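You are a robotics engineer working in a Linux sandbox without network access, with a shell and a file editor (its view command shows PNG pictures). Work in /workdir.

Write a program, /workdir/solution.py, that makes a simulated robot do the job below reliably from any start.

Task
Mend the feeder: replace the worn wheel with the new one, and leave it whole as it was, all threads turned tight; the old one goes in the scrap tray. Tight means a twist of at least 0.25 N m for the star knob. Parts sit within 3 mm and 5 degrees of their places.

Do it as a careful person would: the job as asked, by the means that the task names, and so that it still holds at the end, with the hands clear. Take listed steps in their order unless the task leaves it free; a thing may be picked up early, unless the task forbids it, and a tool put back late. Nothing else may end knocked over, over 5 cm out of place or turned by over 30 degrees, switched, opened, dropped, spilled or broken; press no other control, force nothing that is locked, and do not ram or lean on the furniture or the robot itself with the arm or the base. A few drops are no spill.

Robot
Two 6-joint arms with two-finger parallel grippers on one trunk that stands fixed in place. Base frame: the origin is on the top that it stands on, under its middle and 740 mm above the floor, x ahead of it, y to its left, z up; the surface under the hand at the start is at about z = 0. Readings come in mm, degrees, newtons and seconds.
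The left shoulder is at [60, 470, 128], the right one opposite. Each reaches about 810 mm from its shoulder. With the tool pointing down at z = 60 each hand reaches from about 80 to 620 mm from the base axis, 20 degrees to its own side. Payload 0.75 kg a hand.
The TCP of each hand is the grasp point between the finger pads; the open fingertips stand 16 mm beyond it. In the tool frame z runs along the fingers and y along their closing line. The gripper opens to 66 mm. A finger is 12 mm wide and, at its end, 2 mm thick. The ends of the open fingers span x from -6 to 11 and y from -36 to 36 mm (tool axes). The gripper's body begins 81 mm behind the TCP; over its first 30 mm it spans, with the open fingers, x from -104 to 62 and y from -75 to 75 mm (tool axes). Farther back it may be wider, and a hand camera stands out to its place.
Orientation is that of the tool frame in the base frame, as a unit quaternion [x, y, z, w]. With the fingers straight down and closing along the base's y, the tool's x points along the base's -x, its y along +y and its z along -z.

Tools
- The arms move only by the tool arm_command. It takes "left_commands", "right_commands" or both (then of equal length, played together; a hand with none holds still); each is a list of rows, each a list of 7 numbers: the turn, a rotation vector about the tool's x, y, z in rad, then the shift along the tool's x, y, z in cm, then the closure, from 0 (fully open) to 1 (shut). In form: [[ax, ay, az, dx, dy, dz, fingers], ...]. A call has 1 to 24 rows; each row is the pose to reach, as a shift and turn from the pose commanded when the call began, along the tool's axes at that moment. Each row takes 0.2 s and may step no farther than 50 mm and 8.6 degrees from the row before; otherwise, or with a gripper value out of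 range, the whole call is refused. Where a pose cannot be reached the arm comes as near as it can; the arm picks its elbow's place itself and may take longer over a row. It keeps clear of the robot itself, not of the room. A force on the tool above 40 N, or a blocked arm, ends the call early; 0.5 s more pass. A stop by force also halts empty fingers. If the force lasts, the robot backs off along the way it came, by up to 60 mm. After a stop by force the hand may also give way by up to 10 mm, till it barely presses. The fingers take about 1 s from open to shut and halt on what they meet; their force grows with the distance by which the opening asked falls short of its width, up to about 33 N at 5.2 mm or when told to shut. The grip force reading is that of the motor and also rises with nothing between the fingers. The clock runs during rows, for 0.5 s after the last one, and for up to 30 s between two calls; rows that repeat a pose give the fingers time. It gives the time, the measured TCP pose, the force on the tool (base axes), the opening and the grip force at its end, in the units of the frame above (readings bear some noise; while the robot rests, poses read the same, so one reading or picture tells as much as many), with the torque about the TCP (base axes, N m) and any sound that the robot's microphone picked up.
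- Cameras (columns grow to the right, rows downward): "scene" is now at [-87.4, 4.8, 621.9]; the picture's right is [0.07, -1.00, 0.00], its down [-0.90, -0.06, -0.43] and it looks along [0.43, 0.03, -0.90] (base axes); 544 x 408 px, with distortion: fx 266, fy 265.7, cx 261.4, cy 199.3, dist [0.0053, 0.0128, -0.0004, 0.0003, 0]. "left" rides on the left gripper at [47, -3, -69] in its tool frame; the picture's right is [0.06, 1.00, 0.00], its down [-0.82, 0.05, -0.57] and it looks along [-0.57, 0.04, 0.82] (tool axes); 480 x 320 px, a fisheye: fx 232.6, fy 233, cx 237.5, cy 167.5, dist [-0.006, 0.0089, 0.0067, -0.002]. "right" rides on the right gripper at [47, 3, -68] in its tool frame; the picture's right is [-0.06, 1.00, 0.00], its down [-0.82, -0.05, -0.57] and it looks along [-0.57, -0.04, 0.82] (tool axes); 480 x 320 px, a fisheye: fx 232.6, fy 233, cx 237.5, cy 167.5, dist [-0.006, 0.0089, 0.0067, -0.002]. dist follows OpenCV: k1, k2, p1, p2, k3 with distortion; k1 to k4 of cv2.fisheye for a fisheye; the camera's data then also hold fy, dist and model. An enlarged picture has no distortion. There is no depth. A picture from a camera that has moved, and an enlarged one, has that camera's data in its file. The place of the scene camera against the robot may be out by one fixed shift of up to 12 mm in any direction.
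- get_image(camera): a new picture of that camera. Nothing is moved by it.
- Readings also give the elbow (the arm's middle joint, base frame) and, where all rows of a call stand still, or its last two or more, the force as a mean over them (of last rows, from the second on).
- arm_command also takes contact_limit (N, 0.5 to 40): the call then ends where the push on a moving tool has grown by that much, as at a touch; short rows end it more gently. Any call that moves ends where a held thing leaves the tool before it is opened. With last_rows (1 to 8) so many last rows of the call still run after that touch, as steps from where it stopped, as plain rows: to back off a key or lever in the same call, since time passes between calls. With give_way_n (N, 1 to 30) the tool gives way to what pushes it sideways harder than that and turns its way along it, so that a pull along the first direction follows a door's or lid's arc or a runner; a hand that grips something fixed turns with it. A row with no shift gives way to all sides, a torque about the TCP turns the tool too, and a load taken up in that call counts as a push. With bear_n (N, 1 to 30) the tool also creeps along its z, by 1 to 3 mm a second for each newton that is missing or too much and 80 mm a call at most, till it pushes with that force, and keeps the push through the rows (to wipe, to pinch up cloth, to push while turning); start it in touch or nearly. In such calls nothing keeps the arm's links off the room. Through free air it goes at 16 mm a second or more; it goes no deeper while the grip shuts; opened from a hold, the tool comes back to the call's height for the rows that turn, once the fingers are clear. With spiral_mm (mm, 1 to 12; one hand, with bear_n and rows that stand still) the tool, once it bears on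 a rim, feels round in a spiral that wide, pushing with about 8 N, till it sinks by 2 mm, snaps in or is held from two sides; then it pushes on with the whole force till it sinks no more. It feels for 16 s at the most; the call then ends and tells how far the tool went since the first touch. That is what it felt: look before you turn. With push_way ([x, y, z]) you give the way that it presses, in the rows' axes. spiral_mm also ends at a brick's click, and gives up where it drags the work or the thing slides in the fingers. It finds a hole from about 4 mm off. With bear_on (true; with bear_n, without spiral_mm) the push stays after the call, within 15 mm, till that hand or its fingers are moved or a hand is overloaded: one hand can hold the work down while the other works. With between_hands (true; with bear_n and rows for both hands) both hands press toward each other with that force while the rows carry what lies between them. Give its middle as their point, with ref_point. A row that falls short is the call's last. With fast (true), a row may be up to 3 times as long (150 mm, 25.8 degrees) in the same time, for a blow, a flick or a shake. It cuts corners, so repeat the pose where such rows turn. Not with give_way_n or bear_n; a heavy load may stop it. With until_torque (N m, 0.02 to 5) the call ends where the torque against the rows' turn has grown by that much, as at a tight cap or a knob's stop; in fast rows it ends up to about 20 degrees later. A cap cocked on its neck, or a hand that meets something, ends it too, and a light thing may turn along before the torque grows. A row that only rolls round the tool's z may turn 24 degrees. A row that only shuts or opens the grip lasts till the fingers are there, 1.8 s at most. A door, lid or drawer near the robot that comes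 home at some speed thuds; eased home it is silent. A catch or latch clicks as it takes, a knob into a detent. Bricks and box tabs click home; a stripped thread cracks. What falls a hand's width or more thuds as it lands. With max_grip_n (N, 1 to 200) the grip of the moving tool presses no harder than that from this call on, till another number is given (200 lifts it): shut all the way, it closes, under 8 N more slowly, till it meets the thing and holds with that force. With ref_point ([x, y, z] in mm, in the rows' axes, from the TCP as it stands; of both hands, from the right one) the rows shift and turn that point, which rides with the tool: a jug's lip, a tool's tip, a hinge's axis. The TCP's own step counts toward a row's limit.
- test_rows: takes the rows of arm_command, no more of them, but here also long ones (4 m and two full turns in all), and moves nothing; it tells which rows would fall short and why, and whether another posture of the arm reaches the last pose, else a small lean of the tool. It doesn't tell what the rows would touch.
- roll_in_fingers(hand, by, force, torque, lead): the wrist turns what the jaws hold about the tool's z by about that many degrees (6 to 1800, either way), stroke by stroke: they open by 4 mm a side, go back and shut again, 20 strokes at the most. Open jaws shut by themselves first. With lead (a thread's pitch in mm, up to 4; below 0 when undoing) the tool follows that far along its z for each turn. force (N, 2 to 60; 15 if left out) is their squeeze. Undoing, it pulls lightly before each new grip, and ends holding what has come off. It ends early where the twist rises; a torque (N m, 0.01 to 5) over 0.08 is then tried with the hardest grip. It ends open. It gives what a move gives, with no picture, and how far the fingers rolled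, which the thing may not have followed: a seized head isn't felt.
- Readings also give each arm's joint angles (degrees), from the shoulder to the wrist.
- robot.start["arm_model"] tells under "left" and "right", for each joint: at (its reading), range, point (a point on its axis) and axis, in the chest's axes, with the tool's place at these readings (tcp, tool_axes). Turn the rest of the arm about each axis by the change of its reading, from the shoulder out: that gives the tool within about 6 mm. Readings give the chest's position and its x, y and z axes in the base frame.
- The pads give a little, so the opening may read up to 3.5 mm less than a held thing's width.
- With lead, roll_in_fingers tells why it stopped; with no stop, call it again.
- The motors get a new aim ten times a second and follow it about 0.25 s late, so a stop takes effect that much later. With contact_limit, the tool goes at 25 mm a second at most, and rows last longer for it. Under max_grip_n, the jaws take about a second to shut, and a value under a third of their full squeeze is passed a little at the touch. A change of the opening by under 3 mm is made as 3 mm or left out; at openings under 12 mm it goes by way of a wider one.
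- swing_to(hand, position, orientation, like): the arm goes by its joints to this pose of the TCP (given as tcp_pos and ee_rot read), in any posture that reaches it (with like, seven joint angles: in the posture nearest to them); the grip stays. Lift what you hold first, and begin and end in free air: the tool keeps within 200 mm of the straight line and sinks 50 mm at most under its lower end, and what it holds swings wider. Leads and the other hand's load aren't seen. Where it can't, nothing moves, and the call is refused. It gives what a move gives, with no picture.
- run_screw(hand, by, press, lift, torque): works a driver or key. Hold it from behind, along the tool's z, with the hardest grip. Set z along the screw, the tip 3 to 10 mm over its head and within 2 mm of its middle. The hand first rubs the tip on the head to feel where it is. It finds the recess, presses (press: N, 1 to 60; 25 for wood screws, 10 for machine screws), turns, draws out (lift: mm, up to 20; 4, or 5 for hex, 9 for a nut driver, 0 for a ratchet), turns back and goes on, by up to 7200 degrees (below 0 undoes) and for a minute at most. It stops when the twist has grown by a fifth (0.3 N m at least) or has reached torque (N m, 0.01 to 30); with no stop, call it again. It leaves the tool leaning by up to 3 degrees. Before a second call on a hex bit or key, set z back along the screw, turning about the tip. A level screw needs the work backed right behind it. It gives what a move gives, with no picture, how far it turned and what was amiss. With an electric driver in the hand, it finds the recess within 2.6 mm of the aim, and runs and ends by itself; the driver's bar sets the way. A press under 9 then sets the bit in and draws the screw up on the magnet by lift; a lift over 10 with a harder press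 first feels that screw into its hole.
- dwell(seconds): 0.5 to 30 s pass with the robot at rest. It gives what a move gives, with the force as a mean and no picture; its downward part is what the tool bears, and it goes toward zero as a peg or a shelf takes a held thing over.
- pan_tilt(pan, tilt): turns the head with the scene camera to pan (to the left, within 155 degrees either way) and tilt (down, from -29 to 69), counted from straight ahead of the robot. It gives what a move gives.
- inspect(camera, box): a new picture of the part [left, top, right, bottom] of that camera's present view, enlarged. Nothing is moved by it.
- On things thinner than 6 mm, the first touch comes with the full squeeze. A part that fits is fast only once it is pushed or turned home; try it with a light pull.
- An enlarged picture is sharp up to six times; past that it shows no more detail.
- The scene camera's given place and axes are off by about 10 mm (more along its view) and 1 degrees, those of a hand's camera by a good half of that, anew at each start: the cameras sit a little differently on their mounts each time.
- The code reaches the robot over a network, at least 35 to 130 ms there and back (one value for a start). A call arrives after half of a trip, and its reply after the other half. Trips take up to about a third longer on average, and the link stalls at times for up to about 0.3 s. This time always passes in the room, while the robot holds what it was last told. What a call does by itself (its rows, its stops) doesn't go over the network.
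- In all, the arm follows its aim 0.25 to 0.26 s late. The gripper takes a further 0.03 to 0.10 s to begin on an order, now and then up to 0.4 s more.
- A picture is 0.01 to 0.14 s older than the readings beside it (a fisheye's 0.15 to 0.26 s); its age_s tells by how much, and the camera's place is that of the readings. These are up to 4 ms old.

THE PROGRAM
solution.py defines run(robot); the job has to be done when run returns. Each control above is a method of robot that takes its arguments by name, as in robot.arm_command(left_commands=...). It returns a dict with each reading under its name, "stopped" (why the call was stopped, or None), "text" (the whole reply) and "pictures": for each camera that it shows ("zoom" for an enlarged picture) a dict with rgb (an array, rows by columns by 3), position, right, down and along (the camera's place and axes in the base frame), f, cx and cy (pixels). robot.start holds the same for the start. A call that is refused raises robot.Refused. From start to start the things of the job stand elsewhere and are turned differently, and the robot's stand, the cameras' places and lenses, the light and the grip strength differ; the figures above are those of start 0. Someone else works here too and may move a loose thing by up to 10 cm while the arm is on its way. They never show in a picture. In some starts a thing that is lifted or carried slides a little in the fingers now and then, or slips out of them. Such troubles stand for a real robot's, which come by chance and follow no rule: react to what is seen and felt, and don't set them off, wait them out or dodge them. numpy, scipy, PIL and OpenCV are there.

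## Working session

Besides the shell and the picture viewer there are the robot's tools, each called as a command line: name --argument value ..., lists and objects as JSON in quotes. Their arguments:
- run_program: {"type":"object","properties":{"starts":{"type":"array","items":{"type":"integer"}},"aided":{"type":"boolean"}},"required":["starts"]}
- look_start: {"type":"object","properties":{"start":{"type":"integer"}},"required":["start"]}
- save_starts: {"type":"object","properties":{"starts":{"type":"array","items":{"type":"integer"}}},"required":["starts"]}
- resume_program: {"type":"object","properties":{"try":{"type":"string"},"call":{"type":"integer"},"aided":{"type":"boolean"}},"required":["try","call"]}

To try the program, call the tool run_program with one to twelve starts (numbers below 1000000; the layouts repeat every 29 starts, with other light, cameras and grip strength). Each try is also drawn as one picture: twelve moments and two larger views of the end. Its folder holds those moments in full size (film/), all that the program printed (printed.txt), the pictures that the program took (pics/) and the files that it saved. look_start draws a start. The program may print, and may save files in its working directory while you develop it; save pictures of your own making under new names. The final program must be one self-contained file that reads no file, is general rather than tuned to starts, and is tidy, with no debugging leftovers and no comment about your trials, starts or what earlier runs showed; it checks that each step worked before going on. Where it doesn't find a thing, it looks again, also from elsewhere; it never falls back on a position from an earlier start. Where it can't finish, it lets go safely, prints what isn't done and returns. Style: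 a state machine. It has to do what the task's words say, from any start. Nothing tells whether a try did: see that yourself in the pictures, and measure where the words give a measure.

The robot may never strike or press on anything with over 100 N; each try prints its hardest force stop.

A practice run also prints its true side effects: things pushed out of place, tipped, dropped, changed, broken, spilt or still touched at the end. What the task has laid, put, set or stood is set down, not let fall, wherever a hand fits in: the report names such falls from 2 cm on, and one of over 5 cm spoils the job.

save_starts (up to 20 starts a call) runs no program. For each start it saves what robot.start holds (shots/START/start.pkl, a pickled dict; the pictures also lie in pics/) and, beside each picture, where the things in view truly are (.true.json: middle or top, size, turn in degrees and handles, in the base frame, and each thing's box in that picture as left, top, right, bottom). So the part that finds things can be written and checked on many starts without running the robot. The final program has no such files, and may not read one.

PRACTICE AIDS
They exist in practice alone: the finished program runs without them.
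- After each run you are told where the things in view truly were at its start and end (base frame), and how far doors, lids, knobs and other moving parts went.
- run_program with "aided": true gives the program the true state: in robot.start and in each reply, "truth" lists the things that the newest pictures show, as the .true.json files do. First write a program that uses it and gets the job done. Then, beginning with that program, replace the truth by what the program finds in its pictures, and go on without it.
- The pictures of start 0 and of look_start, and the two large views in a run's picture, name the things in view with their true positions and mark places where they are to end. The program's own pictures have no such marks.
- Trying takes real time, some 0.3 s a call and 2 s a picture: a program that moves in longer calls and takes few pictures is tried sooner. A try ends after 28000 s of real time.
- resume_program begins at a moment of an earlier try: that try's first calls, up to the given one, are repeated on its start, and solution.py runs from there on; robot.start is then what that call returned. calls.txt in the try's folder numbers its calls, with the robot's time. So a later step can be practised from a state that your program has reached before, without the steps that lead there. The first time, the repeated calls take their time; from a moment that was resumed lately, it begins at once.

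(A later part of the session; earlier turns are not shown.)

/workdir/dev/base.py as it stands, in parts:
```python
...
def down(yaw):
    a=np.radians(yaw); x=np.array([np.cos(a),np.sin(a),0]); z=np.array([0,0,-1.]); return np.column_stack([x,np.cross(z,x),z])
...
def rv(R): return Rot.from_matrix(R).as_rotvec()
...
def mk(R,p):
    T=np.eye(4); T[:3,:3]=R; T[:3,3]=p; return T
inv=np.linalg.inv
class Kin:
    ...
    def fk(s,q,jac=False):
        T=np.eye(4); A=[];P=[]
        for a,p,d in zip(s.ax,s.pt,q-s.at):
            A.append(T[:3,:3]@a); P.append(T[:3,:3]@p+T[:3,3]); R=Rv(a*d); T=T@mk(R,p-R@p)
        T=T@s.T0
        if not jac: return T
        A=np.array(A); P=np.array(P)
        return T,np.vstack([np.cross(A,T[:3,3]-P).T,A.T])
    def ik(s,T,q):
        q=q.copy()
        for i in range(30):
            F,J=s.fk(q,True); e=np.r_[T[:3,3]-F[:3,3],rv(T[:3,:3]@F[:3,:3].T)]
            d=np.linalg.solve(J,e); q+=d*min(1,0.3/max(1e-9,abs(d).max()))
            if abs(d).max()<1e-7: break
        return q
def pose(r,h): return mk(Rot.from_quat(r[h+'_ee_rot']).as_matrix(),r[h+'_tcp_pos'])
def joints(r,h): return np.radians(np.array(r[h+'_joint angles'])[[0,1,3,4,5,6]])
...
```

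View /tmp/a.png

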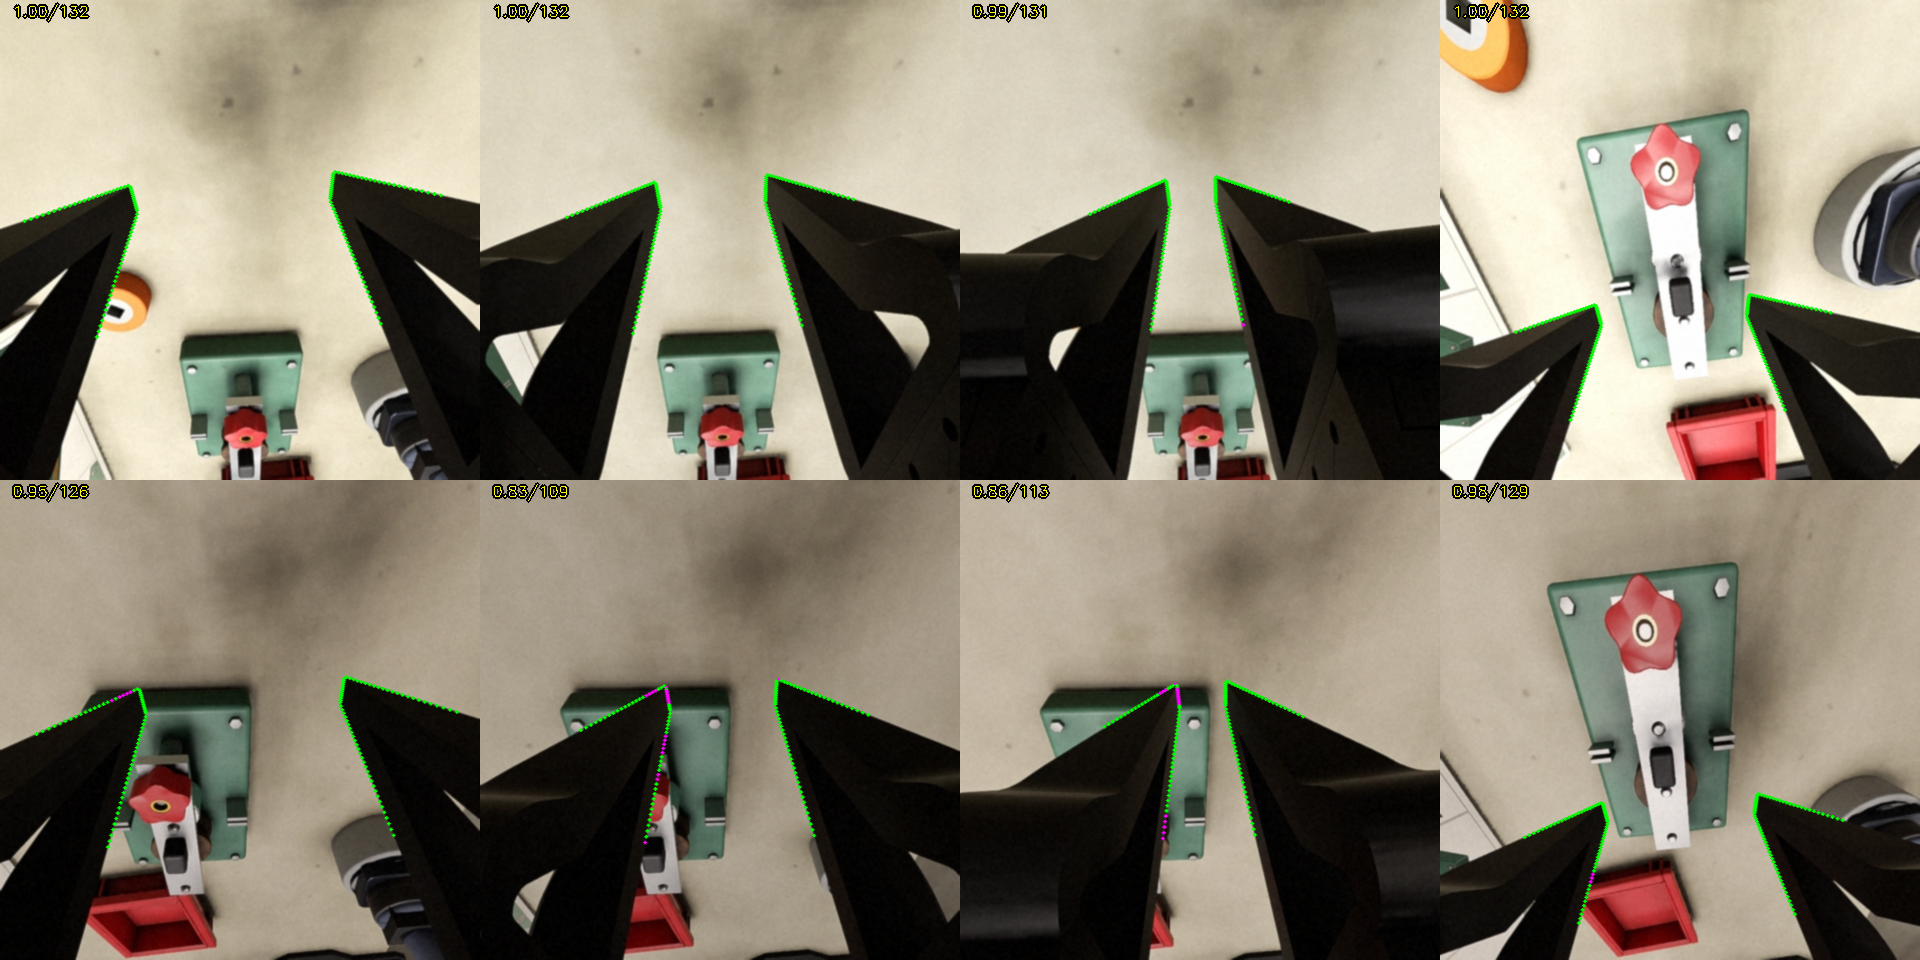

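```bash
cd /workdir; cat > dev/t7.py <<'EOF'
exec(open('dev/base.py').read())
for s in (0,24):
    d=pickle.load(open(f'runs/006_start{s}/log.pkl','rb')); K=Kin(d['start'],'right'); pc=None
    for e in d['log'][4:]:
        qj=joints(e['r'],'right'); qr=K.ik(pose(e['r'],'right'),qj); qc=K.ik(e['cmd'],qj)
        if pc is not None: print(s,e['tag'].ljust(6),'dcmd',np.degrees(qc-pc),'dq',np.degrees(qr-pr),'lag',np.degrees(qc-qr),'ik-read %.2f'%abs(np.degrees(qr-qj)).max())
        pc,pr=qc,qr
EOF
python3 dev/t7.py | sed 's/  */ /g'
```

```text
0 roll dcmd [ 13.37 54.43 -68.38 0.02 13.95 20.36] dq [ 13.18 54.42 -67.42 -0.21 13.36 19.94] lag [ 0.2 -0.23 -1.35 0.13 0.52 0.3 ] ik-read 0.12
0 roll dcmd [ 0.01 -0.01 0.02 -0.03 -0.03 -44.99] dq [ 0.01 0.66 -1.16 0.13 0.71 -44.17] lag [ 0.2 -0.91 -0.16 -0.03 -0.21 -0.52] ik-read 0.16
0 roll dcmd [ 0. -0.02 0.03 -0.01 -0.05 -45. ] dq [ 0.05 0.05 0.2 -0.18 -0.2 -44.87] lag [ 0.15 -0.98 -0.33 0.14 -0.06 -0.65] ik-read 0.16
0 roll dcmd [ -0.01 -0.02 0.03 0.02 -0.04 -45.01] dq [ 0.03 -0.04 0.08 0.01 -0.17 -45.22] lag [ 0.11 -0.96 -0.38 0.15 0.07 -0.44] ik-read 0.14
0 roll dcmd [ 0.01 0.02 -0.03 -0.02 0.04 45.01] dq [-0.01 0.06 0.08 0.04 0.24 43.97] lag [ 0.14 -1. -0.49 0.09 -0.13 0.59] ik-read 0.09
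0 roll dcmd [-0.01 0.04 -0.06 0.04 0.07 89.99] dq [ 0.11 -0.07 0.12 -0.12 -0.34 90.06] lag [ 0.02 -0.89 -0.66 0.25 0.28 0.53] ik-read 0.14
0 roll dcmd [-0.01 -0. 0. 0.03 -0.01 44.99] dq [-0.08 0.02 -0.09 0.29 0.44 45.14] lag [ 0.09 -0.92 -0.57 0. -0.16 0.37] ik-read 0.15
0 roll dcmd [-0.01 -0.02 0.03 0.02 -0.04 44.99] dq [ 0.06 -0.07 0.23 0.02 -0.67 44.99] lag [ 0.02 -0.86 -0.77 -0. 0.46 0.37] ik-read 0.17
0 roll dcmd [ 0.02 0.02 -0.03 -0.05 0.05 -89.98] dq [ -0.01 0.06 -0.33 0.02 0.47 -89.44] lag [ 0.05 -0.91 -0.47 -0.07 0.04 -0.17] ik-read 0.14
0 shift dcmd [ -1.49 -15.38 26.68 -0. -11.3 -1.49] dq [ -1.09 -14.97 26.33 0.03 -10.85 -1.43] lag [-0.35 -1.31 -0.12 -0.1 -0.42 -0.23] ik-read 0.09
0 shift dcmd [ 1.49 15.61 -23.23 0. 7.62 1.49] dq [ 0.74 14.58 -22. 0.02 7.01 0.75] lag [ 0.4 -0.28 -1.35 -0.12 0.2 0.51] ik-read 0.17
0 shift dcmd [ 0.83 15.73 -26.85 0. 11.12 0.83] dq [ 0.96 15.19 -26.03 0.02 10.84 0.98] lag [ 0.27 0.26 -2.17 -0.15 0.48 0.36] ik-read 0.05
0 shift dcmd [ -8.92 -12.57 21.72 -0.01 -9.15 -8.92] dq [ -8.69 -10.68 19.45 0.03 -8. -8.39] lag [ 0.04 -1.64 0.1 -0.18 -0.67 -0.17] ik-read 0.09
0 shift dcmd [16.49 -4.02 6.51 0.01 -2.49 16.49] dq [16.45 -4.13 7.17 0.06 -3.28 15.95] lag [ 0.08 -1.53 -0.56 -0.23 0.12 0.37] ik-read 0.16
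0 shift dcmd [ -8.4 3.34 -24.7 -0.01 21.36 -8.4 ] dq [ -8.04 2.23 -24.68 -0.06 21.75 -7.57] lag [-0.28 -0.42 -0.58 -0.18 -0.27 -0.46] ik-read 0.09
0 shift dcmd [ -0. -2.47 23.31 0. -20.84 0. ] dq [ -0.11 -1.1 22.31 -0.04 -20.64 -0.24] lag [-0.18 -1.79 0.42 -0.15 -0.47 -0.22] ik-read 0.10
0 step dcmd [ 1.5 1.5 -1.5 1.5 1.5 1.5] dq [ 1.12 0.42 -0.74 1.18 1.34 0.87] lag [ 0.2 -0.71 -0.34 0.18 -0.31 0.41] ik-read 0.06
0 step dcmd [-0.3 -0.3 0.3 -0.3 -0.3 -0.3] dq [ 0.01 0.02 -0.04 -0.07 -0.07 0.02] lag [-0.12 -1.03 0. -0.06 -0.53 0.09] ik-read 0.05
0 step dcmd [-0.3 -0.3 0.3 -0.3 -0.3 -0.3] dq [-0.12 -0.15 0.27 -0.43 -0.52 -0.09] lag [-0.3 -1.18 0.03 0.07 -0.32 -0.12] ik-read 0.29
0 step dcmd [-0.3 -0.3 0.3 -0.3 -0.3 -0.3] dq [-0.36 0.08 0.21 -0.43 -0.28 -0.32] lag [-0.24 -1.56 0.12 0.2 -0.34 -0.1 ] ik-read 0.10
0 step dcmd [-0.3 -0.3 0.3 -0.3 -0.3 -0.3] dq [-0.46 0. 0.52 0.05 -0.42 -0.46] lag [-0.08 -1.86 -0.1 -0.14 -0.21 0.07] ik-read 0.09
0 step dcmd [-0.3 -0.3 0.3 -0.3 -0.3 -0.3] dq [ 0.04 -0.26 0.29 -0.38 -0.18 0.08] lag [-0.42 -1.9 -0.09 -0.06 -0.33 -0.31] ik-read 0.05
0 step dcmd [-0.3 -0.3 0.3 -0.3 -0.3 -0.3] dq [-0.35 -0.52 0.47 -0.24 -0.49 -0.25] lag [-0.37 -1.68 -0.26 -0.12 -0.14 -0.36] ik-read 0.08
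0 step dcmd [-0.3 -0.3 0.3 -0.3 -0.3 -0.3] dq [-0.24 -0.08 0.12 -0.17 -0.06 -0.13] lag [-0.43 -1.9 -0.07 -0.25 -0.38 -0.53] ik-read 0.11
0 step dcmd [-0.5 -0.5 0.5 -0.5 -0.5 -0.5] dq [-0.6 -0.33 0.44 -0.62 -0.83 -0.62] lag [-0.33 -2.07 -0.02 -0.13 -0.05 -0.41] ik-read 0.07
0 step dcmd [-0.5 -0.5 0.5 -0.5 -0.5 -0.5] dq [-0.49 -0.46 0.34 -0.52 -0.25 -0.43] lag [-0.34 -2.11 0.14 -0.12 -0.31 -0.48] ik-read 0.18
0 step dcmd [ 0.4 0.4 -0.4 0.4 0.4 0.4] dq [ 0.03 0.01 -0.03 0. 0.02 0.03] lag [ 0.04 -1.72 -0.23 0.28 0.07 -0.1 ] ik-read 0.15
0 step dcmd [ 0.4 0.4 -0.4 0.4 0.4 0.4] dq [ 0.14 -0.06 -0.23 0.41 0.71 0.08] lag [ 0.3 -1.26 -0.4 0.27 -0.24 0.21] ik-read 0.22
0 step dcmd [ 0.4 0.4 -0.4 0.4 0.4 0.4] dq [ 0.47 0.17 -0.63 0.39 0.64 0.43] lag [ 0.22 -1.02 -0.17 0.28 -0.48 0.19] ik-read 0.04
0 step dcmd [ 0.4 0.4 -0.4 0.4 0.4 0.4] dq [ 0.31 -0.02 0.02 0.36 -0.08 0.27] lag [ 0.32 -0.6 -0.58 0.32 0. 0.32] ik-read 0.06
0 step dcmd [ 0.4 0.4 -0.4 0.4 0.4 0.4] dq [ 0.25 0.31 -0.24 0.74 0.41 0.1 ] lag [ 0.47 -0.5 -0.75 -0.02 -0. 0.61] ik-read 0.07
0 step dcmd [ 0.5 0.5 -0.5 0.5 0.5 0.5] dq [ 0.63 0.66 -0.62 0.25 0.49 0.77] lag [ 0.34 -0.67 -0.62 0.23 0.01 0.34] ik-read 0.06
24 roll dcmd [ 10.98 49.52 -60.72 0.02 11.2 20.97] dq [ 10.88 49.49 -59.92 0.15 11.17 19.84] lag [ 0.23 -0.49 -0.99 -0. -0.01 0.58] ik-read 0.07
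24 roll dcmd [ 0. -0.01 0.01 -0.03 -0.02 -45. ] dq [ 0.01 -0. -0.03 0.11 -0.1 -44.06] lag [ 0.22 -0.49 -0.95 -0.14 0.06 -0.36] ik-read 0.15
24 roll dcmd [ -0. -0.01 0.01 -0.01 -0.04 -45. ] dq [ 0.04 0.05 -0.1 -0.16 -0.19 -44.99] lag [ 0.18 -0.55 -0.84 0.01 0.22 -0.37] ik-read 0.10
24 roll dcmd [ -0. -0. 0. 0.02 -0.03 -45.01] dq [ 0.03 0.05 -0.12 -0.02 0.37 -45.07] lag [ 0.15 -0.59 -0.71 0.05 -0.19 -0.3 ] ik-read 0.03
24 roll dcmd [ 0. 0. -0. -0.02 0.03 45.01] dq [ 0.05 -0.02 0.09 -0.01 -0.25 44.24] lag [ 0.1 -0.57 -0.8 0.04 0.09 0.46] ik-read 0.18
24 roll dcmd [ 0. 0.01 -0.02 0.04 0.06 90. ] dq [ 0. 0.13 -0.24 0.09 0.37 90.01] lag [ 0.1 -0.69 -0.58 -0.01 -0.22 0.45] ik-read 0.05
24 roll dcmd [-0. 0.01 -0.01 0.03 -0.01 44.99] dq [ 0.06 -0.02 0. -0.09 -0.31 45.14] lag [ 0.04 -0.67 -0.59 0.11 0.09 0.3 ] ik-read 0.12
24 roll dcmd [-0. -0. 0. 0.02 -0.03 44.99] dq [-0.01 0.01 0.01 -0.02 0.04 45.25] lag [ 0.04 -0.68 -0.6 0.15 0.02 0.05] ik-read 0.07
24 roll dcmd [ 0.01 -0.01 0.01 -0.05 0.04 -89.99] dq [ 0.03 -0. 0.02 -0.16 0.03 -89.07] lag [ 0.02 -0.68 -0.62 0.26 0.03 -0.87] ik-read 0.19
24 shift dcmd [ -1.47 -14.62 24.54 -0. -9.92 -1.46] dq [ -1.18 -13.96 23.9 0.18 -9.81 -1.76] lag [-0.26 -1.34 0.02 0.07 -0.08 -0.58] ik-read 0.07
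24 shift dcmd [ 1.47 15.03 -21.33 0. 6.3 1.46] dq [ 1.07 14.12 -20.09 -0.04 5.87 0.9 ] lag [ 0.14 -0.43 -1.22 0.11 0.35 -0.02] ik-read 0.09
24 shift dcmd [ 0.8 13.64 -22.24 0. 8.6 0.8 ] dq [ 0.79 13.86 -22.59 0.08 8.83 0.86] lag [ 0.16 -0.66 -0.86 0.03 0.12 -0.07] ik-read 0.10
24 shift dcmd [ -9.3 -10.82 17.86 -0.01 -7.04 -9.3 ] dq [-9.03 -9.77 17.3 -0.04 -6.88 -8.95] lag [-0.11 -1.71 -0.3 0.06 -0.03 -0.42] ik-read 0.05
24 shift dcmd [17.31 -3.44 5.34 0.01 -1.9 17.31] dq [17.06 -3.47 5.11 0.12 -1.74 16.56] lag [ 0.14 -1.69 -0.07 -0.05 -0.19 0.33] ik-read 0.13
24 shift dcmd [ -8.81 1.54 -21.58 -0.01 20.04 -8.81] dq [ -8.54 0.31 -20.62 -0.13 19.91 -8.06] lag [-0.13 -0.46 -1.03 0.07 -0.06 -0.42] ik-read 0.08
24 shift dcmd [ -0. -0.92 20.62 0. -19.71 0. ] dq [ 0.02 -0.17 19.42 -0.03 -19.5 -0.02] lag [-0.16 -1.2 0.17 0.1 -0.27 -0.4 ] ik-read 0.08
24 step dcmd [ 1.5 1.5 -1.5 1.5 1.5 1.5] dq [ 1.18 0.65 -0.16 1.55 1.12 0.81] lag [ 0.17 -0.35 -1.17 0.05 0.1 0.29] ik-read 0.09
24 step dcmd [-0.3 -0.3 0.3 -0.3 -0.3 -0.3] dq [ 0.01 0.06 -0.11 -0.19 -0.24 0.04] lag [-0.14 -0.71 -0.76 -0.05 0.04 -0.04] ik-read 0.07
24 step dcmd [-0.3 -0.3 0.3 -0.3 -0.3 -0.3] dq [-0.33 -0.04 0.09 -0.27 -0.42 -0.22] lag [-0.12 -0.97 -0.55 -0.08 0.17 -0.12] ik-read 0.07
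24 step dcmd [-0.3 -0.3 0.3 -0.3 -0.3 -0.3] dq [-0.31 -0.07 0.18 -0.2 -0.39 -0.2 ] lag [-0.11 -1.2 -0.42 -0.18 0.25 -0.23] ik-read 0.09
24 step dcmd [-0.3 -0.3 0.3 -0.3 -0.3 -0.3] dq [-0.32 0.02 -0.03 -0.17 -0.02 -0.3 ] lag [-0.09 -1.52 -0.09 -0.31 -0.03 -0.23] ik-read 0.05
24 step dcmd [-0.3 -0.3 0.3 -0.3 -0.3 -0.3] dq [-0.14 -0.18 0.36 -0.58 -0.21 -0.15] lag [-0.24 -1.64 -0.15 -0.02 -0.12 -0.38] ik-read 0.03
24 step dcmd [-0.3 -0.3 0.3 -0.3 -0.3 -0.3] dq [-0.37 -0.09 0.13 -0.07 -0.14 -0.19] lag [-0.18 -1.85 0.02 -0.25 -0.28 -0.49] ik-read 0.09
24 step dcmd [-0.3 -0.3 0.3 -0.3 -0.3 -0.3] dq [-0.27 -0.42 0.45 -0.33 -0.51 -0.62] lag [-0.2 -1.74 -0.13 -0.22 -0.07 -0.16] ik-read 0.09
24 step dcmd [-0.5 -0.5 0.5 -0.5 -0.5 -0.5] dq [-0.57 -0.64 0.72 -0.76 -0.84 -0.37] lag [-0.13 -1.6 -0.35 0.04 0.27 -0.3 ] ik-read 0.12
24 step dcmd [-0.5 -0.5 0.5 -0.5 -0.5 -0.5] dq [-0.36 -0.21 0.02 -0.48 0.07 -0.29] lag [-0.27 -1.89 0.13 0.03 -0.3 -0.51] ik-read 0.11
24 step dcmd [ 0.4 0.4 -0.4 0.4 0.4 0.4] dq [-0.03 -0.06 0.05 0.16 0.05 0.1 ] lag [ 0.16 -1.42 -0.32 0.26 0.05 -0.21] ik-read 0.12
24 step dcmd [ 0.4 0.4 -0.4 0.4 0.4 0.4] dq [ 0.22 0.04 -0.05 0.66 0.41 -0.05] lag [ 0.34 -1.06 -0.68 0. 0.04 0.24] ik-read 0.12
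24 step dcmd [ 0.4 0.4 -0.4 0.4 0.4 0.4] dq [ 0.51 -0.06 0.07 0.1 -0.07 0.33] lag [ 0.23 -0.61 -1.14 0.3 0.51 0.31] ik-read 0.19
24 step dcmd [ 0.4 0.4 -0.4 0.4 0.4 0.4] dq [ 0.41 0.22 -0.42 0.45 0.87 0.34] lag [ 0.22 -0.43 -1.13 0.25 0.04 0.37] ik-read 0.07
24 step dcmd [ 0.4 0.4 -0.4 0.4 0.4 0.4] dq [ 0.31 0.56 -0.69 0.52 0.48 0.65] lag [ 0.31 -0.59 -0.84 0.13 -0.05 0.12] ik-read 0.10
24 step dcmd [ 0.5 0.5 -0.5 0.5 0.5 0.5] dq [ 0.5 0.35 -0.24 0.34 0.36 0.46] lag [ 0.31 -0.44 -1.1 0.29 0.09 0.16] ik-read 0.10
```

```bash
cd /workdir; cat dev/base.py > solution.py; cat >> solution.py <<'EOF'
def run(robot):
    h='right'; log=[]
    robot.swing_to(hand='left',position=[250,400,250],orientation=list(Rot.from_matrix(down(180)).as_quat()))
    K=Kin(robot.start,h); st={}
    T=mk(down(-90),[200,-100,150])
    st['r']=robot.swing_to(hand=h,position=list(T[:3,3]),orientation=list(Rot.from_matrix(T[:3,:3]).as_quat())); st['T']=T
    def play(qs,tag):
        rows=[]
        for q in qs:
            D=inv(st['T'])@K.fk(q); rows.append([*rv(D[:3,:3]),*(D[:3,3]/10),0])
        st['r']=robot.arm_command(right_commands=rows); st['T']=K.fk(qs[-1])
        log.append(dict(tag=tag,q=qs[-1].copy(),r=st['r']))
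    q0=K.ik(T,joints(st['r'],h)); u=np.radians([1,1,-1,1,1,1])
    play([q0-2*u,q0-2*u,q0-u,q0,q0],'init')
    for k in range(1,25): play([q0+u*0.07*k],'ramp')
    for k in range(4):
        play([q0-u,q0-2*u,q0-2*u,q0-u,q0,q0],'repeat')
    for k in range(8):
        q=q0+u*0.1*(k+1); play([q-u,q-2*u,q-2*u,q-u,q,q],'shifted')
    c=np.radians([0,-1.1,-0.5,0,0,0]); w=np.radians([.3,.7,.6,.25,.35,.4])
    for k in range(10):
        q=q0+u*0.1*k+c
        play([q+np.sign(u)*w*a for a in (2.2,-2.0,1.8,-1.6,1.45,-1.3,1.2,-1.1,1.0,-0.9,0.8,-0.7,0,0)],'dither')
    pickle.dump(dict(log=log,start=robot.start),open('log.pkl','wb'))
EOF
```

```text
(no output)
```

run_program --starts '[0,24]' --aided true

```text
start 0: the program ran to its end; ended at 78 s after 49 calls; force stops 0; side effects: none; picture: runs/007_start0/film.png
truly, at the start (base frame, mm): strap feeder middle [180.0, -6.0, 42.0], turned -97.0 degrees; new wheel middle [267.0, -178.0, 12.0], turned -40.0 degrees; bridge plate middle [181.0, -4.0, 73.0], turned -97.0 degrees; star knob middle [172.0, -74.0, 77.0], turned -97.0 degrees; worn wheel middle [184.0, 22.0, 46.0], turned -97.0 degrees; scrap tray top [174.0, 264.0, 4.0], turned -91.0 degrees; leaflet middle [478.0, 13.0, 133.0], turned -100.0 degrees; scrap tray middle [174.0, 264.0, 20.0], turned -91.0 degrees
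truly, at the end (base frame, mm): strap feeder middle [180.0, -6.0, 42.0], turned -97.0 degrees; new wheel middle [267.0, -178.0, 12.0], turned -40.0 degrees; bridge plate middle [181.0, -4.0, 73.0], turned -97.0 degrees; star knob middle [172.0, -74.0, 77.0], turned -97.0 degrees; worn wheel middle [184.0, 22.0, 46.0], turned -97.0 degrees; scrap tray top [174.0, 264.0, 4.0], turned -91.0 degrees; scrap tray middle [174.0, 264.0, 20.0], turned -91.0 degrees; leaflet middle [478.0, 13.0, 133.0], turned -100.0 degrees; tape roll middle [550.0, 555.0, 24.0], turned 0.0 degrees

start 24: the program ran to its end; ended at 80 s after 49 calls; force stops 0; side effects: none; picture: runs/007_start24/film.png
truly, at the start (base frame, mm): strap feeder middle [193.0, -33.0, 42.0], turned -100.0 degrees; new wheel middle [259.0, -213.0, 12.0], turned -26.0 degrees; bridge plate middle [193.0, -31.0, 73.0], turned -100.0 degrees; star knob middle [181.0, -100.0, 77.0], turned -100.0 degrees; worn wheel middle [198.0, -5.0, 46.0], turned -100.0 degrees; scrap tray top [204.0, 267.0, 4.0], turned -86.0 degrees; leaflet middle [465.0, -118.0, 133.0], turned -76.0 degrees; scrap tray middle [204.0, 267.0, 20.0], turned -86.0 degrees
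truly, at the end (base frame, mm): strap feeder middle [193.0, -33.0, 42.0], turned -100.0 degrees; new wheel middle [259.0, -213.0, 12.0], turned -26.0 degrees; bridge plate middle [193.0, -31.0, 73.0], turned -100.0 degrees; star knob middle [181.0, -100.0, 77.0], turned -100.0 degrees; worn wheel middle [198.0, -5.0, 46.0], turned -100.0 degrees; scrap tray top [204.0, 267.0, 4.0], turned -86.0 degrees; scrap tray middle [204.0, 267.0, 20.0], turned -86.0 degrees; leaflet middle [465.0, -118.0, 133.0], turned -76.0 degrees; tape roll middle [600.0, 505.0, 24.0], turned 0.0 degrees
```

```bash
cd /workdir; cat > dev/t8.py <<'EOF'
exec(open('dev/base.py').read())
for s in (0,24):
    d=pickle.load(open(f'runs/007_start{s}/log.pkl','rb')); K=Kin(d['start'],'right'); q0=d['log'][0]['q']; p0=None
    for e in d['log']:
        qj=joints(e['r'],'right'); qr=K.ik(pose(e['r'],'right'),qj)
        if s==0 or e['tag']!='ramp': print(s,e['tag'].ljust(6),'c %.2f'%np.degrees(e['q']-q0)[0],'q',np.degrees(qr-q0),'lag',np.degrees(e['q']-qr),'dp',np.array(e['r']['right_tcp_pos'])-K.fk(e['q'])[:3,3])
EOF
python3 dev/t8.py | sed 's/  */ /g'
```

```text
0 init c 0.00 q [-0.17 0.32 1.05 -0.37 -0.2 -0.41] lag [ 0.17 -0.32 -1.05 0.37 0.2 0.41] dp [ 0.8 -4.7 -7.5]
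0 ramp c 0.07 q [-0.1 0.44 0.95 -0.16 -0.06 -0.06] lag [ 0.17 -0.37 -1.02 0.23 0.13 0.13] dp [ 0.34 -4.66 -7.67]
0 ramp c 0.14 q [-0.14 0.55 0.73 -0.06 0.26 0.04] lag [ 0.28 -0.41 -0.87 0.2 -0.12 0.1 ] dp [ 0.87 -5.01 -7.15]
0 ramp c 0.21 q [-0.05 0.63 0.65 -0.06 0.26 0.12] lag [ 0.26 -0.42 -0.86 0.27 -0.05 0.09] dp [ 1.11 -4.76 -7.22]
0 ramp c 0.28 q [ 0.02 0.67 0.58 -0.06 0.29 0.2 ] lag [ 0.26 -0.39 -0.86 0.34 -0.01 0.08] dp [ 1.35 -4.71 -7. ]
0 ramp c 0.35 q [ 0.06 0.69 0.55 -0.06 0.3 0.24] lag [ 0.29 -0.34 -0.9 0.41 0.05 0.11] dp [ 1.79 -4.87 -6.87]
0 ramp c 0.42 q [0.02 0.7 0.58 0.25 0.37 0.13] lag [ 0.4 -0.28 -1. 0.17 0.05 0.29] dp [ 1.53 -5.32 -6.95]
0 ramp c 0.49 q [0.13 0.82 0.48 0.25 0.36 0.24] lag [ 0.36 -0.33 -0.97 0.24 0.13 0.25] dp [ 1.67 -4.86 -7.12]
0 ramp c 0.56 q [0.38 0.95 0.33 0.21 0.51 0.5 ] lag [ 0.18 -0.39 -0.89 0.35 0.05 0.06] dp [ 0.92 -4.51 -7.2 ]
0 ramp c 0.63 q [0.37 0.86 0.43 0.26 0.35 0.48] lag [ 0.26 -0.23 -1.06 0.37 0.28 0.15] dp [ 1.46 -4.76 -6.97]
0 ramp c 0.70 q [0.33 1.07 0.14 0.56 0.81 0.36] lag [ 0.37 -0.37 -0.84 0.14 -0.11 0.34] dp [ 1.4 -5.01 -6.75]
0 ramp c 0.77 q [0.32 1.13 0.14 0.56 0.75 0.36] lag [ 0.45 -0.36 -0.91 0.21 0.02 0.41] dp [ 2.15 -5.15 -7.03]
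0 ramp c 0.84 q [0.35 1.15 0.1 0.56 0.76 0.38] lag [ 0.49 -0.31 -0.94 0.28 0.08 0.46] dp [ 2.69 -5.29 -6.9 ]
0 ramp c 0.91 q [0.35 1.17 0.08 0.56 0.77 0.39] lag [ 0.56 -0.26 -0.99 0.35 0.14 0.52] dp [ 3.34 -5.54 -6.78]
0 ramp c 0.98 q [0.47 1.28 0.07 0.77 0.82 0.46] lag [ 0.51 -0.3 -1.05 0.21 0.16 0.52] dp [ 2.49 -5.48 -7.35]
0 ramp c 1.05 q [0.63 1.29 0.07 0.78 0.82 0.61] lag [ 0.42 -0.24 -1.12 0.27 0.23 0.44] dp [ 2.13 -5.42 -7.23]
0 ramp c 1.12 q [0.79 1.31 0.03 0.78 0.83 0.77] lag [ 0.33 -0.19 -1.15 0.34 0.29 0.35] dp [ 1.78 -5.26 -7.11]
0 ramp c 1.19 q [ 0.75 1.28 -0.1 0.83 1.1 0.72] lag [ 0.44 -0.09 -1.09 0.36 0.09 0.47] dp [ 2.43 -5.9 -6.08]
0 ramp c 1.26 q [ 0.89 1.51 -0.39 1.05 1.32 0.9 ] lag [ 0.37 -0.25 -0.87 0.21 -0.06 0.36] dp [ 1.68 -5.03 -6.06]
0 ramp c 1.33 q [ 0.9 1.56 -0.4 1.05 1.28 0.91] lag [ 0.43 -0.23 -0.93 0.28 0.05 0.42] dp [ 2.33 -5.17 -6.24]
0 ramp c 1.40 q [ 1.02 1.6 -0.47 1.05 1.31 0.95] lag [ 0.38 -0.2 -0.93 0.35 0.09 0.45] dp [ 2.28 -5. -6.02]
0 ramp c 1.47 q [ 1.05 1.72 -0.62 1.31 1.6 1.01] lag [ 0.42 -0.25 -0.85 0.16 -0.13 0.46] dp [ 1.84 -5.24 -5.89]
0 ramp c 1.54 q [ 1.07 1.74 -0.66 1.31 1.61 1.03] lag [ 0.47 -0.2 -0.88 0.23 -0.07 0.51] dp [ 2.39 -5.37 -5.77]
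0 ramp c 1.61 q [ 1.27 2.03 -1.01 1.26 1.83 1.24] lag [ 0.34 -0.42 -0.6 0.35 -0.22 0.37] dp [ 2.24 -4.4 -5.85]
0 ramp c 1.68 q [ 1.28 2.03 -1.04 1.26 1.85 1.18] lag [ 0.4 -0.35 -0.64 0.42 -0.17 0.5 ] dp [ 2.8 -4.63 -5.63]
0 repeat c 0.00 q [-0.42 0.39 0.82 -0.17 0.12 -0.71] lag [ 0.42 -0.39 -0.82 0.17 -0.12 0.71] dp [ 1.8 -5.1 -6.8]
0 repeat c 0.00 q [-0.3 -0. 1.19 -0.1 -0.26 -0.44] lag [ 0.3 0. -1.19 0.1 0.26 0.44] dp [ 0.6 -5.2 -6. ]
0 repeat c 0.00 q [-0.3 0.48 0.5 -0.28 0.39 -0.4 ] lag [ 0.3 -0.48 -0.5 0.28 -0.39 0.4 ] dp [ 1.5 -4.4 -5.8]
0 repeat c 0.00 q [-0.2 0.57 0.48 -0.07 0.49 -0.35] lag [ 0.2 -0.57 -0.48 0.07 -0.49 0.35] dp [ 0.2 -4.1 -6.3]
0 shifted c 0.10 q [-0.39 0.5 0.89 -0.12 0.05 -0.2 ] lag [ 0.49 -0.4 -0.99 0.22 0.05 0.3 ] dp [ 2.31 -5.51 -7.72]
0 shifted c 0.20 q [-0.5 0.47 0.63 0.09 0.24 -0.36] lag [ 0.7 -0.27 -0.83 0.11 -0.04 0.56] dp [ 3.42 -5.51 -6.04]
0 shifted c 0.30 q [-0.17 0.47 0.79 0.41 0.19 -0.27] lag [ 0.47 -0.17 -1.09 -0.11 0.11 0.57] dp [ 1.03 -5.42 -6.66]
0 shifted c 0.40 q [-0.02 0.63 0.47 0.21 0.19 -0.39] lag [ 0.42 -0.23 -0.87 0.19 0.21 0.79] dp [ 2.15 -4.32 -5.98]
0 shifted c 0.50 q [-0.06 0.72 0.62 0.51 0.33 -0.34] lag [ 0.56 -0.22 -1.12 -0.01 0.17 0.84] dp [ 1.96 -5.61 -7.11]
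0 shifted c 0.60 q [ 0.05 0.93 0.27 0.66 0.52 -0.27] lag [ 0.55 -0.33 -0.87 -0.06 0.08 0.87] dp [ 2.08 -4.71 -6.63]
0 shifted c 0.70 q [ 0.24 1.13 -0.2 0.56 1.09 0.12] lag [ 0.46 -0.43 -0.5 0.14 -0.39 0.58] dp [ 2.2 -4.61 -5.45]
0 shifted c 0.80 q [ 0.62 1.26 -0.23 0.68 0.95 0.63] lag [ 0.18 -0.46 -0.57 0.12 -0.15 0.17] dp [ 0.52 -3.4 -5.97]
0 dither c 0.00 q [ 0.05 -0.13 -0.02 0.01 -0.11 -0.12] lag [-0.05 -0.97 -0.48 -0.01 0.11 0.12] dp [-0.83 -1.15 -9.19]
0 dither c 0.10 q [-0.11 0.11 -0.21 0.1 0.31 -0.21] lag [ 0.21 -1.11 -0.39 0. -0.21 0.31] dp [ 0.69 -2.37 -9.71]
0 dither c 0.20 q [ 0.05 0.14 -0.17 0.42 0.1 -0.2 ] lag [ 0.15 -1.04 -0.53 -0.22 0.1 0.4 ] dp [-0.3 -1.58 -9.93]
0 dither c 0.30 q [ 0.19 0.04 -0.15 0.3 0.48 -0.04] lag [ 0.11 -0.84 -0.65 -0. -0.18 0.34] dp [-0.39 -3.28 -9.15]
0 dither c 0.40 q [ 0.19 0.1 -0.24 0.47 0.3 -0.07] lag [ 0.21 -0.8 -0.66 -0.07 0.1 0.47] dp [ 0.33 -2.59 -8.98]
0 dither c 0.50 q [ 0.23 0.29 -0.64 0.62 0.58 0.26] lag [ 0.27 -0.89 -0.36 -0.12 -0.08 0.24] dp [ 0.85 -1.89 -8. ]
0 dither c 0.60 q [ 0.37 0.38 -0.52 0.51 0.66 0.26] lag [ 0.23 -0.88 -0.58 0.09 -0.06 0.34] dp [ 0.97 -2.99 -9.12]
0 dither c 0.70 q [ 0.45 0.51 -0.61 0.61 0.83 0.48] lag [ 0.25 -0.91 -0.59 0.09 -0.13 0.22] dp [ 0.99 -3.29 -9.34]
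0 dither c 0.80 q [ 0.67 0.49 -0.73 0.88 0.73 0.48] lag [ 0.13 -0.79 -0.57 -0.08 0.07 0.32] dp [-0.09 -2.09 -8.36]
0 dither c 0.90 q [ 0.68 0.8 -0.86 1.02 1.11 0.62] lag [ 0.22 -1. -0.54 -0.12 -0.21 0.28] dp [ 0.14 -2.98 -9.69]
24 init c 0.00 q [ 0. 0.23 1.15 -0.05 -0.1 0.09] lag [-0. -0.23 -1.15 0.05 0.1 -0.09] dp [-1.6 -4.7 -7.4]
24 repeat c 0.00 q [-0.3 0.22 1. -0.12 0.22 -0.44] lag [ 0.3 -0.22 -1. 0.12 -0.22 0.44] dp [ 0.4 -5.9 -6.5]
24 repeat c 0.00 q [-0.42 0.25 1.05 -0.06 -0.02 -0.41] lag [ 0.42 -0.25 -1.05 0.06 0.02 0.41] dp [ 1.2 -5.6 -7. ]
24 repeat c 0.00 q [-0.46 0.23 1.09 0.04 -0.09 -0.55] lag [ 0.46 -0.23 -1.09 -0.04 0.09 0.55] dp [ 1.1 -5.5 -7.1]
24 repeat c 0.00 q [-0.33 0.34 0.85 -0.17 0.14 -0.37] lag [ 0.33 -0.34 -0.85 0.17 -0.14 0.37] dp [ 1.1 -5.1 -6.6]
24 shifted c 0.10 q [-0.3 0.19 1.07 -0.06 0.02 -0.44] lag [ 0.4 -0.09 -1.17 0.16 0.08 0.54] dp [ 1.21 -6.01 -6.52]
24 shifted c 0.20 q [-0.17 0.32 1.05 0.1 -0.03 -0.35] lag [ 0.37 -0.12 -1.25 0.1 0.23 0.55] dp [ 0.92 -5.71 -7.14]
24 shifted c 0.30 q [-0.02 0.5 0.81 0.15 0.14 -0.22] lag [ 0.32 -0.2 -1.11 0.15 0.16 0.52] dp [ 0.93 -5.22 -6.96]
24 shifted c 0.40 q [-0.01 0.83 0.33 0.38 0.81 -0.42] lag [ 0.41 -0.43 -0.73 0.02 -0.41 0.82] dp [ 1.05 -5.42 -6.58]
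24 shifted c 0.50 q [ 0.14 0.87 0.28 0.44 0.92 -0.28] lag [ 0.36 -0.37 -0.78 0.06 -0.42 0.78] dp [ 0.76 -5.62 -6.41]
24 shifted c 0.60 q [0.28 0.62 0.76 0.47 0.17 0.09] lag [ 0.32 -0.02 -1.36 0.13 0.43 0.51] dp [ 0.78 -5.51 -7.03]
24 shifted c 0.70 q [ 0.2 0.74 0.64 0.82 0.39 -0.15] lag [ 0.5 -0.04 -1.34 -0.12 0.31 0.85] dp [ 1. -5.91 -7.05]
24 shifted c 0.80 q [0.35 1.04 0.28 0.82 0.71 0.09] lag [ 0.45 -0.24 -1.08 -0.02 0.09 0.71] dp [ 1.22 -5.4 -7.07]
24 dither c 0.00 q [-0.21 -0.31 0.09 0.17 0.03 -0.25] lag [ 0.21 -0.79 -0.59 -0.17 -0.03 0.25] dp [-0.02 -2.55 -8.5 ]
24 dither c 0.10 q [ 0.05 -0.08 -0.01 0.21 -0.01 -0.08] lag [ 0.05 -0.92 -0.59 -0.11 0.11 0.18] dp [-0.71 -1.76 -9.42]
24 dither c 0.20 q [ 0.07 0.02 -0.2 0.1 0.39 -0.11] lag [ 0.13 -0.92 -0.5 0.1 -0.19 0.31] dp [ 0.3 -2.77 -8.94]
24 dither c 0.30 q [ 0.17 0.17 -0.33 0.2 0.32 0.29] lag [ 0.13 -0.97 -0.47 0.1 -0.02 0.01] dp [ 0.51 -2.08 -9.16]
24 dither c 0.40 q [ 0.27 0.33 -0.55 0.41 0.54 0.19] lag [ 0.13 -1.03 -0.35 -0.01 -0.14 0.21] dp [ 0.23 -1.78 -8.98]
24 dither c 0.50 q [ 0.35 0.22 -0.41 0.52 0.47 0.32] lag [ 0.15 -0.82 -0.59 -0.02 0.03 0.18] dp [ 0.15 -2.39 -8.7 ]
24 dither c 0.60 q [ 0.43 0.44 -0.64 0.61 0.68 0.3 ] lag [ 0.17 -0.94 -0.46 -0.01 -0.08 0.3 ] dp [ 0.37 -2.19 -8.92]
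24 dither c 0.70 q [ 0.61 0.56 -0.76 0.66 0.78 0.47] lag [ 0.09 -0.96 -0.44 0.04 -0.08 0.23] dp [ 0.09 -1.99 -8.94]
24 dither c 0.80 q [ 0.69 0.47 -0.69 0.72 0.91 0.7 ] lag [ 0.11 -0.77 -0.61 0.08 -0.11 0.1 ] dp [ 0.01 -2.99 -8.47]
24 dither c 0.90 q [ 0.8 0.68 -0.91 0.81 1.13 0.63] lag [ 0.1 -0.88 -0.49 0.09 -0.23 0.27] dp [ 0.04 -2.78 -8.59]
```

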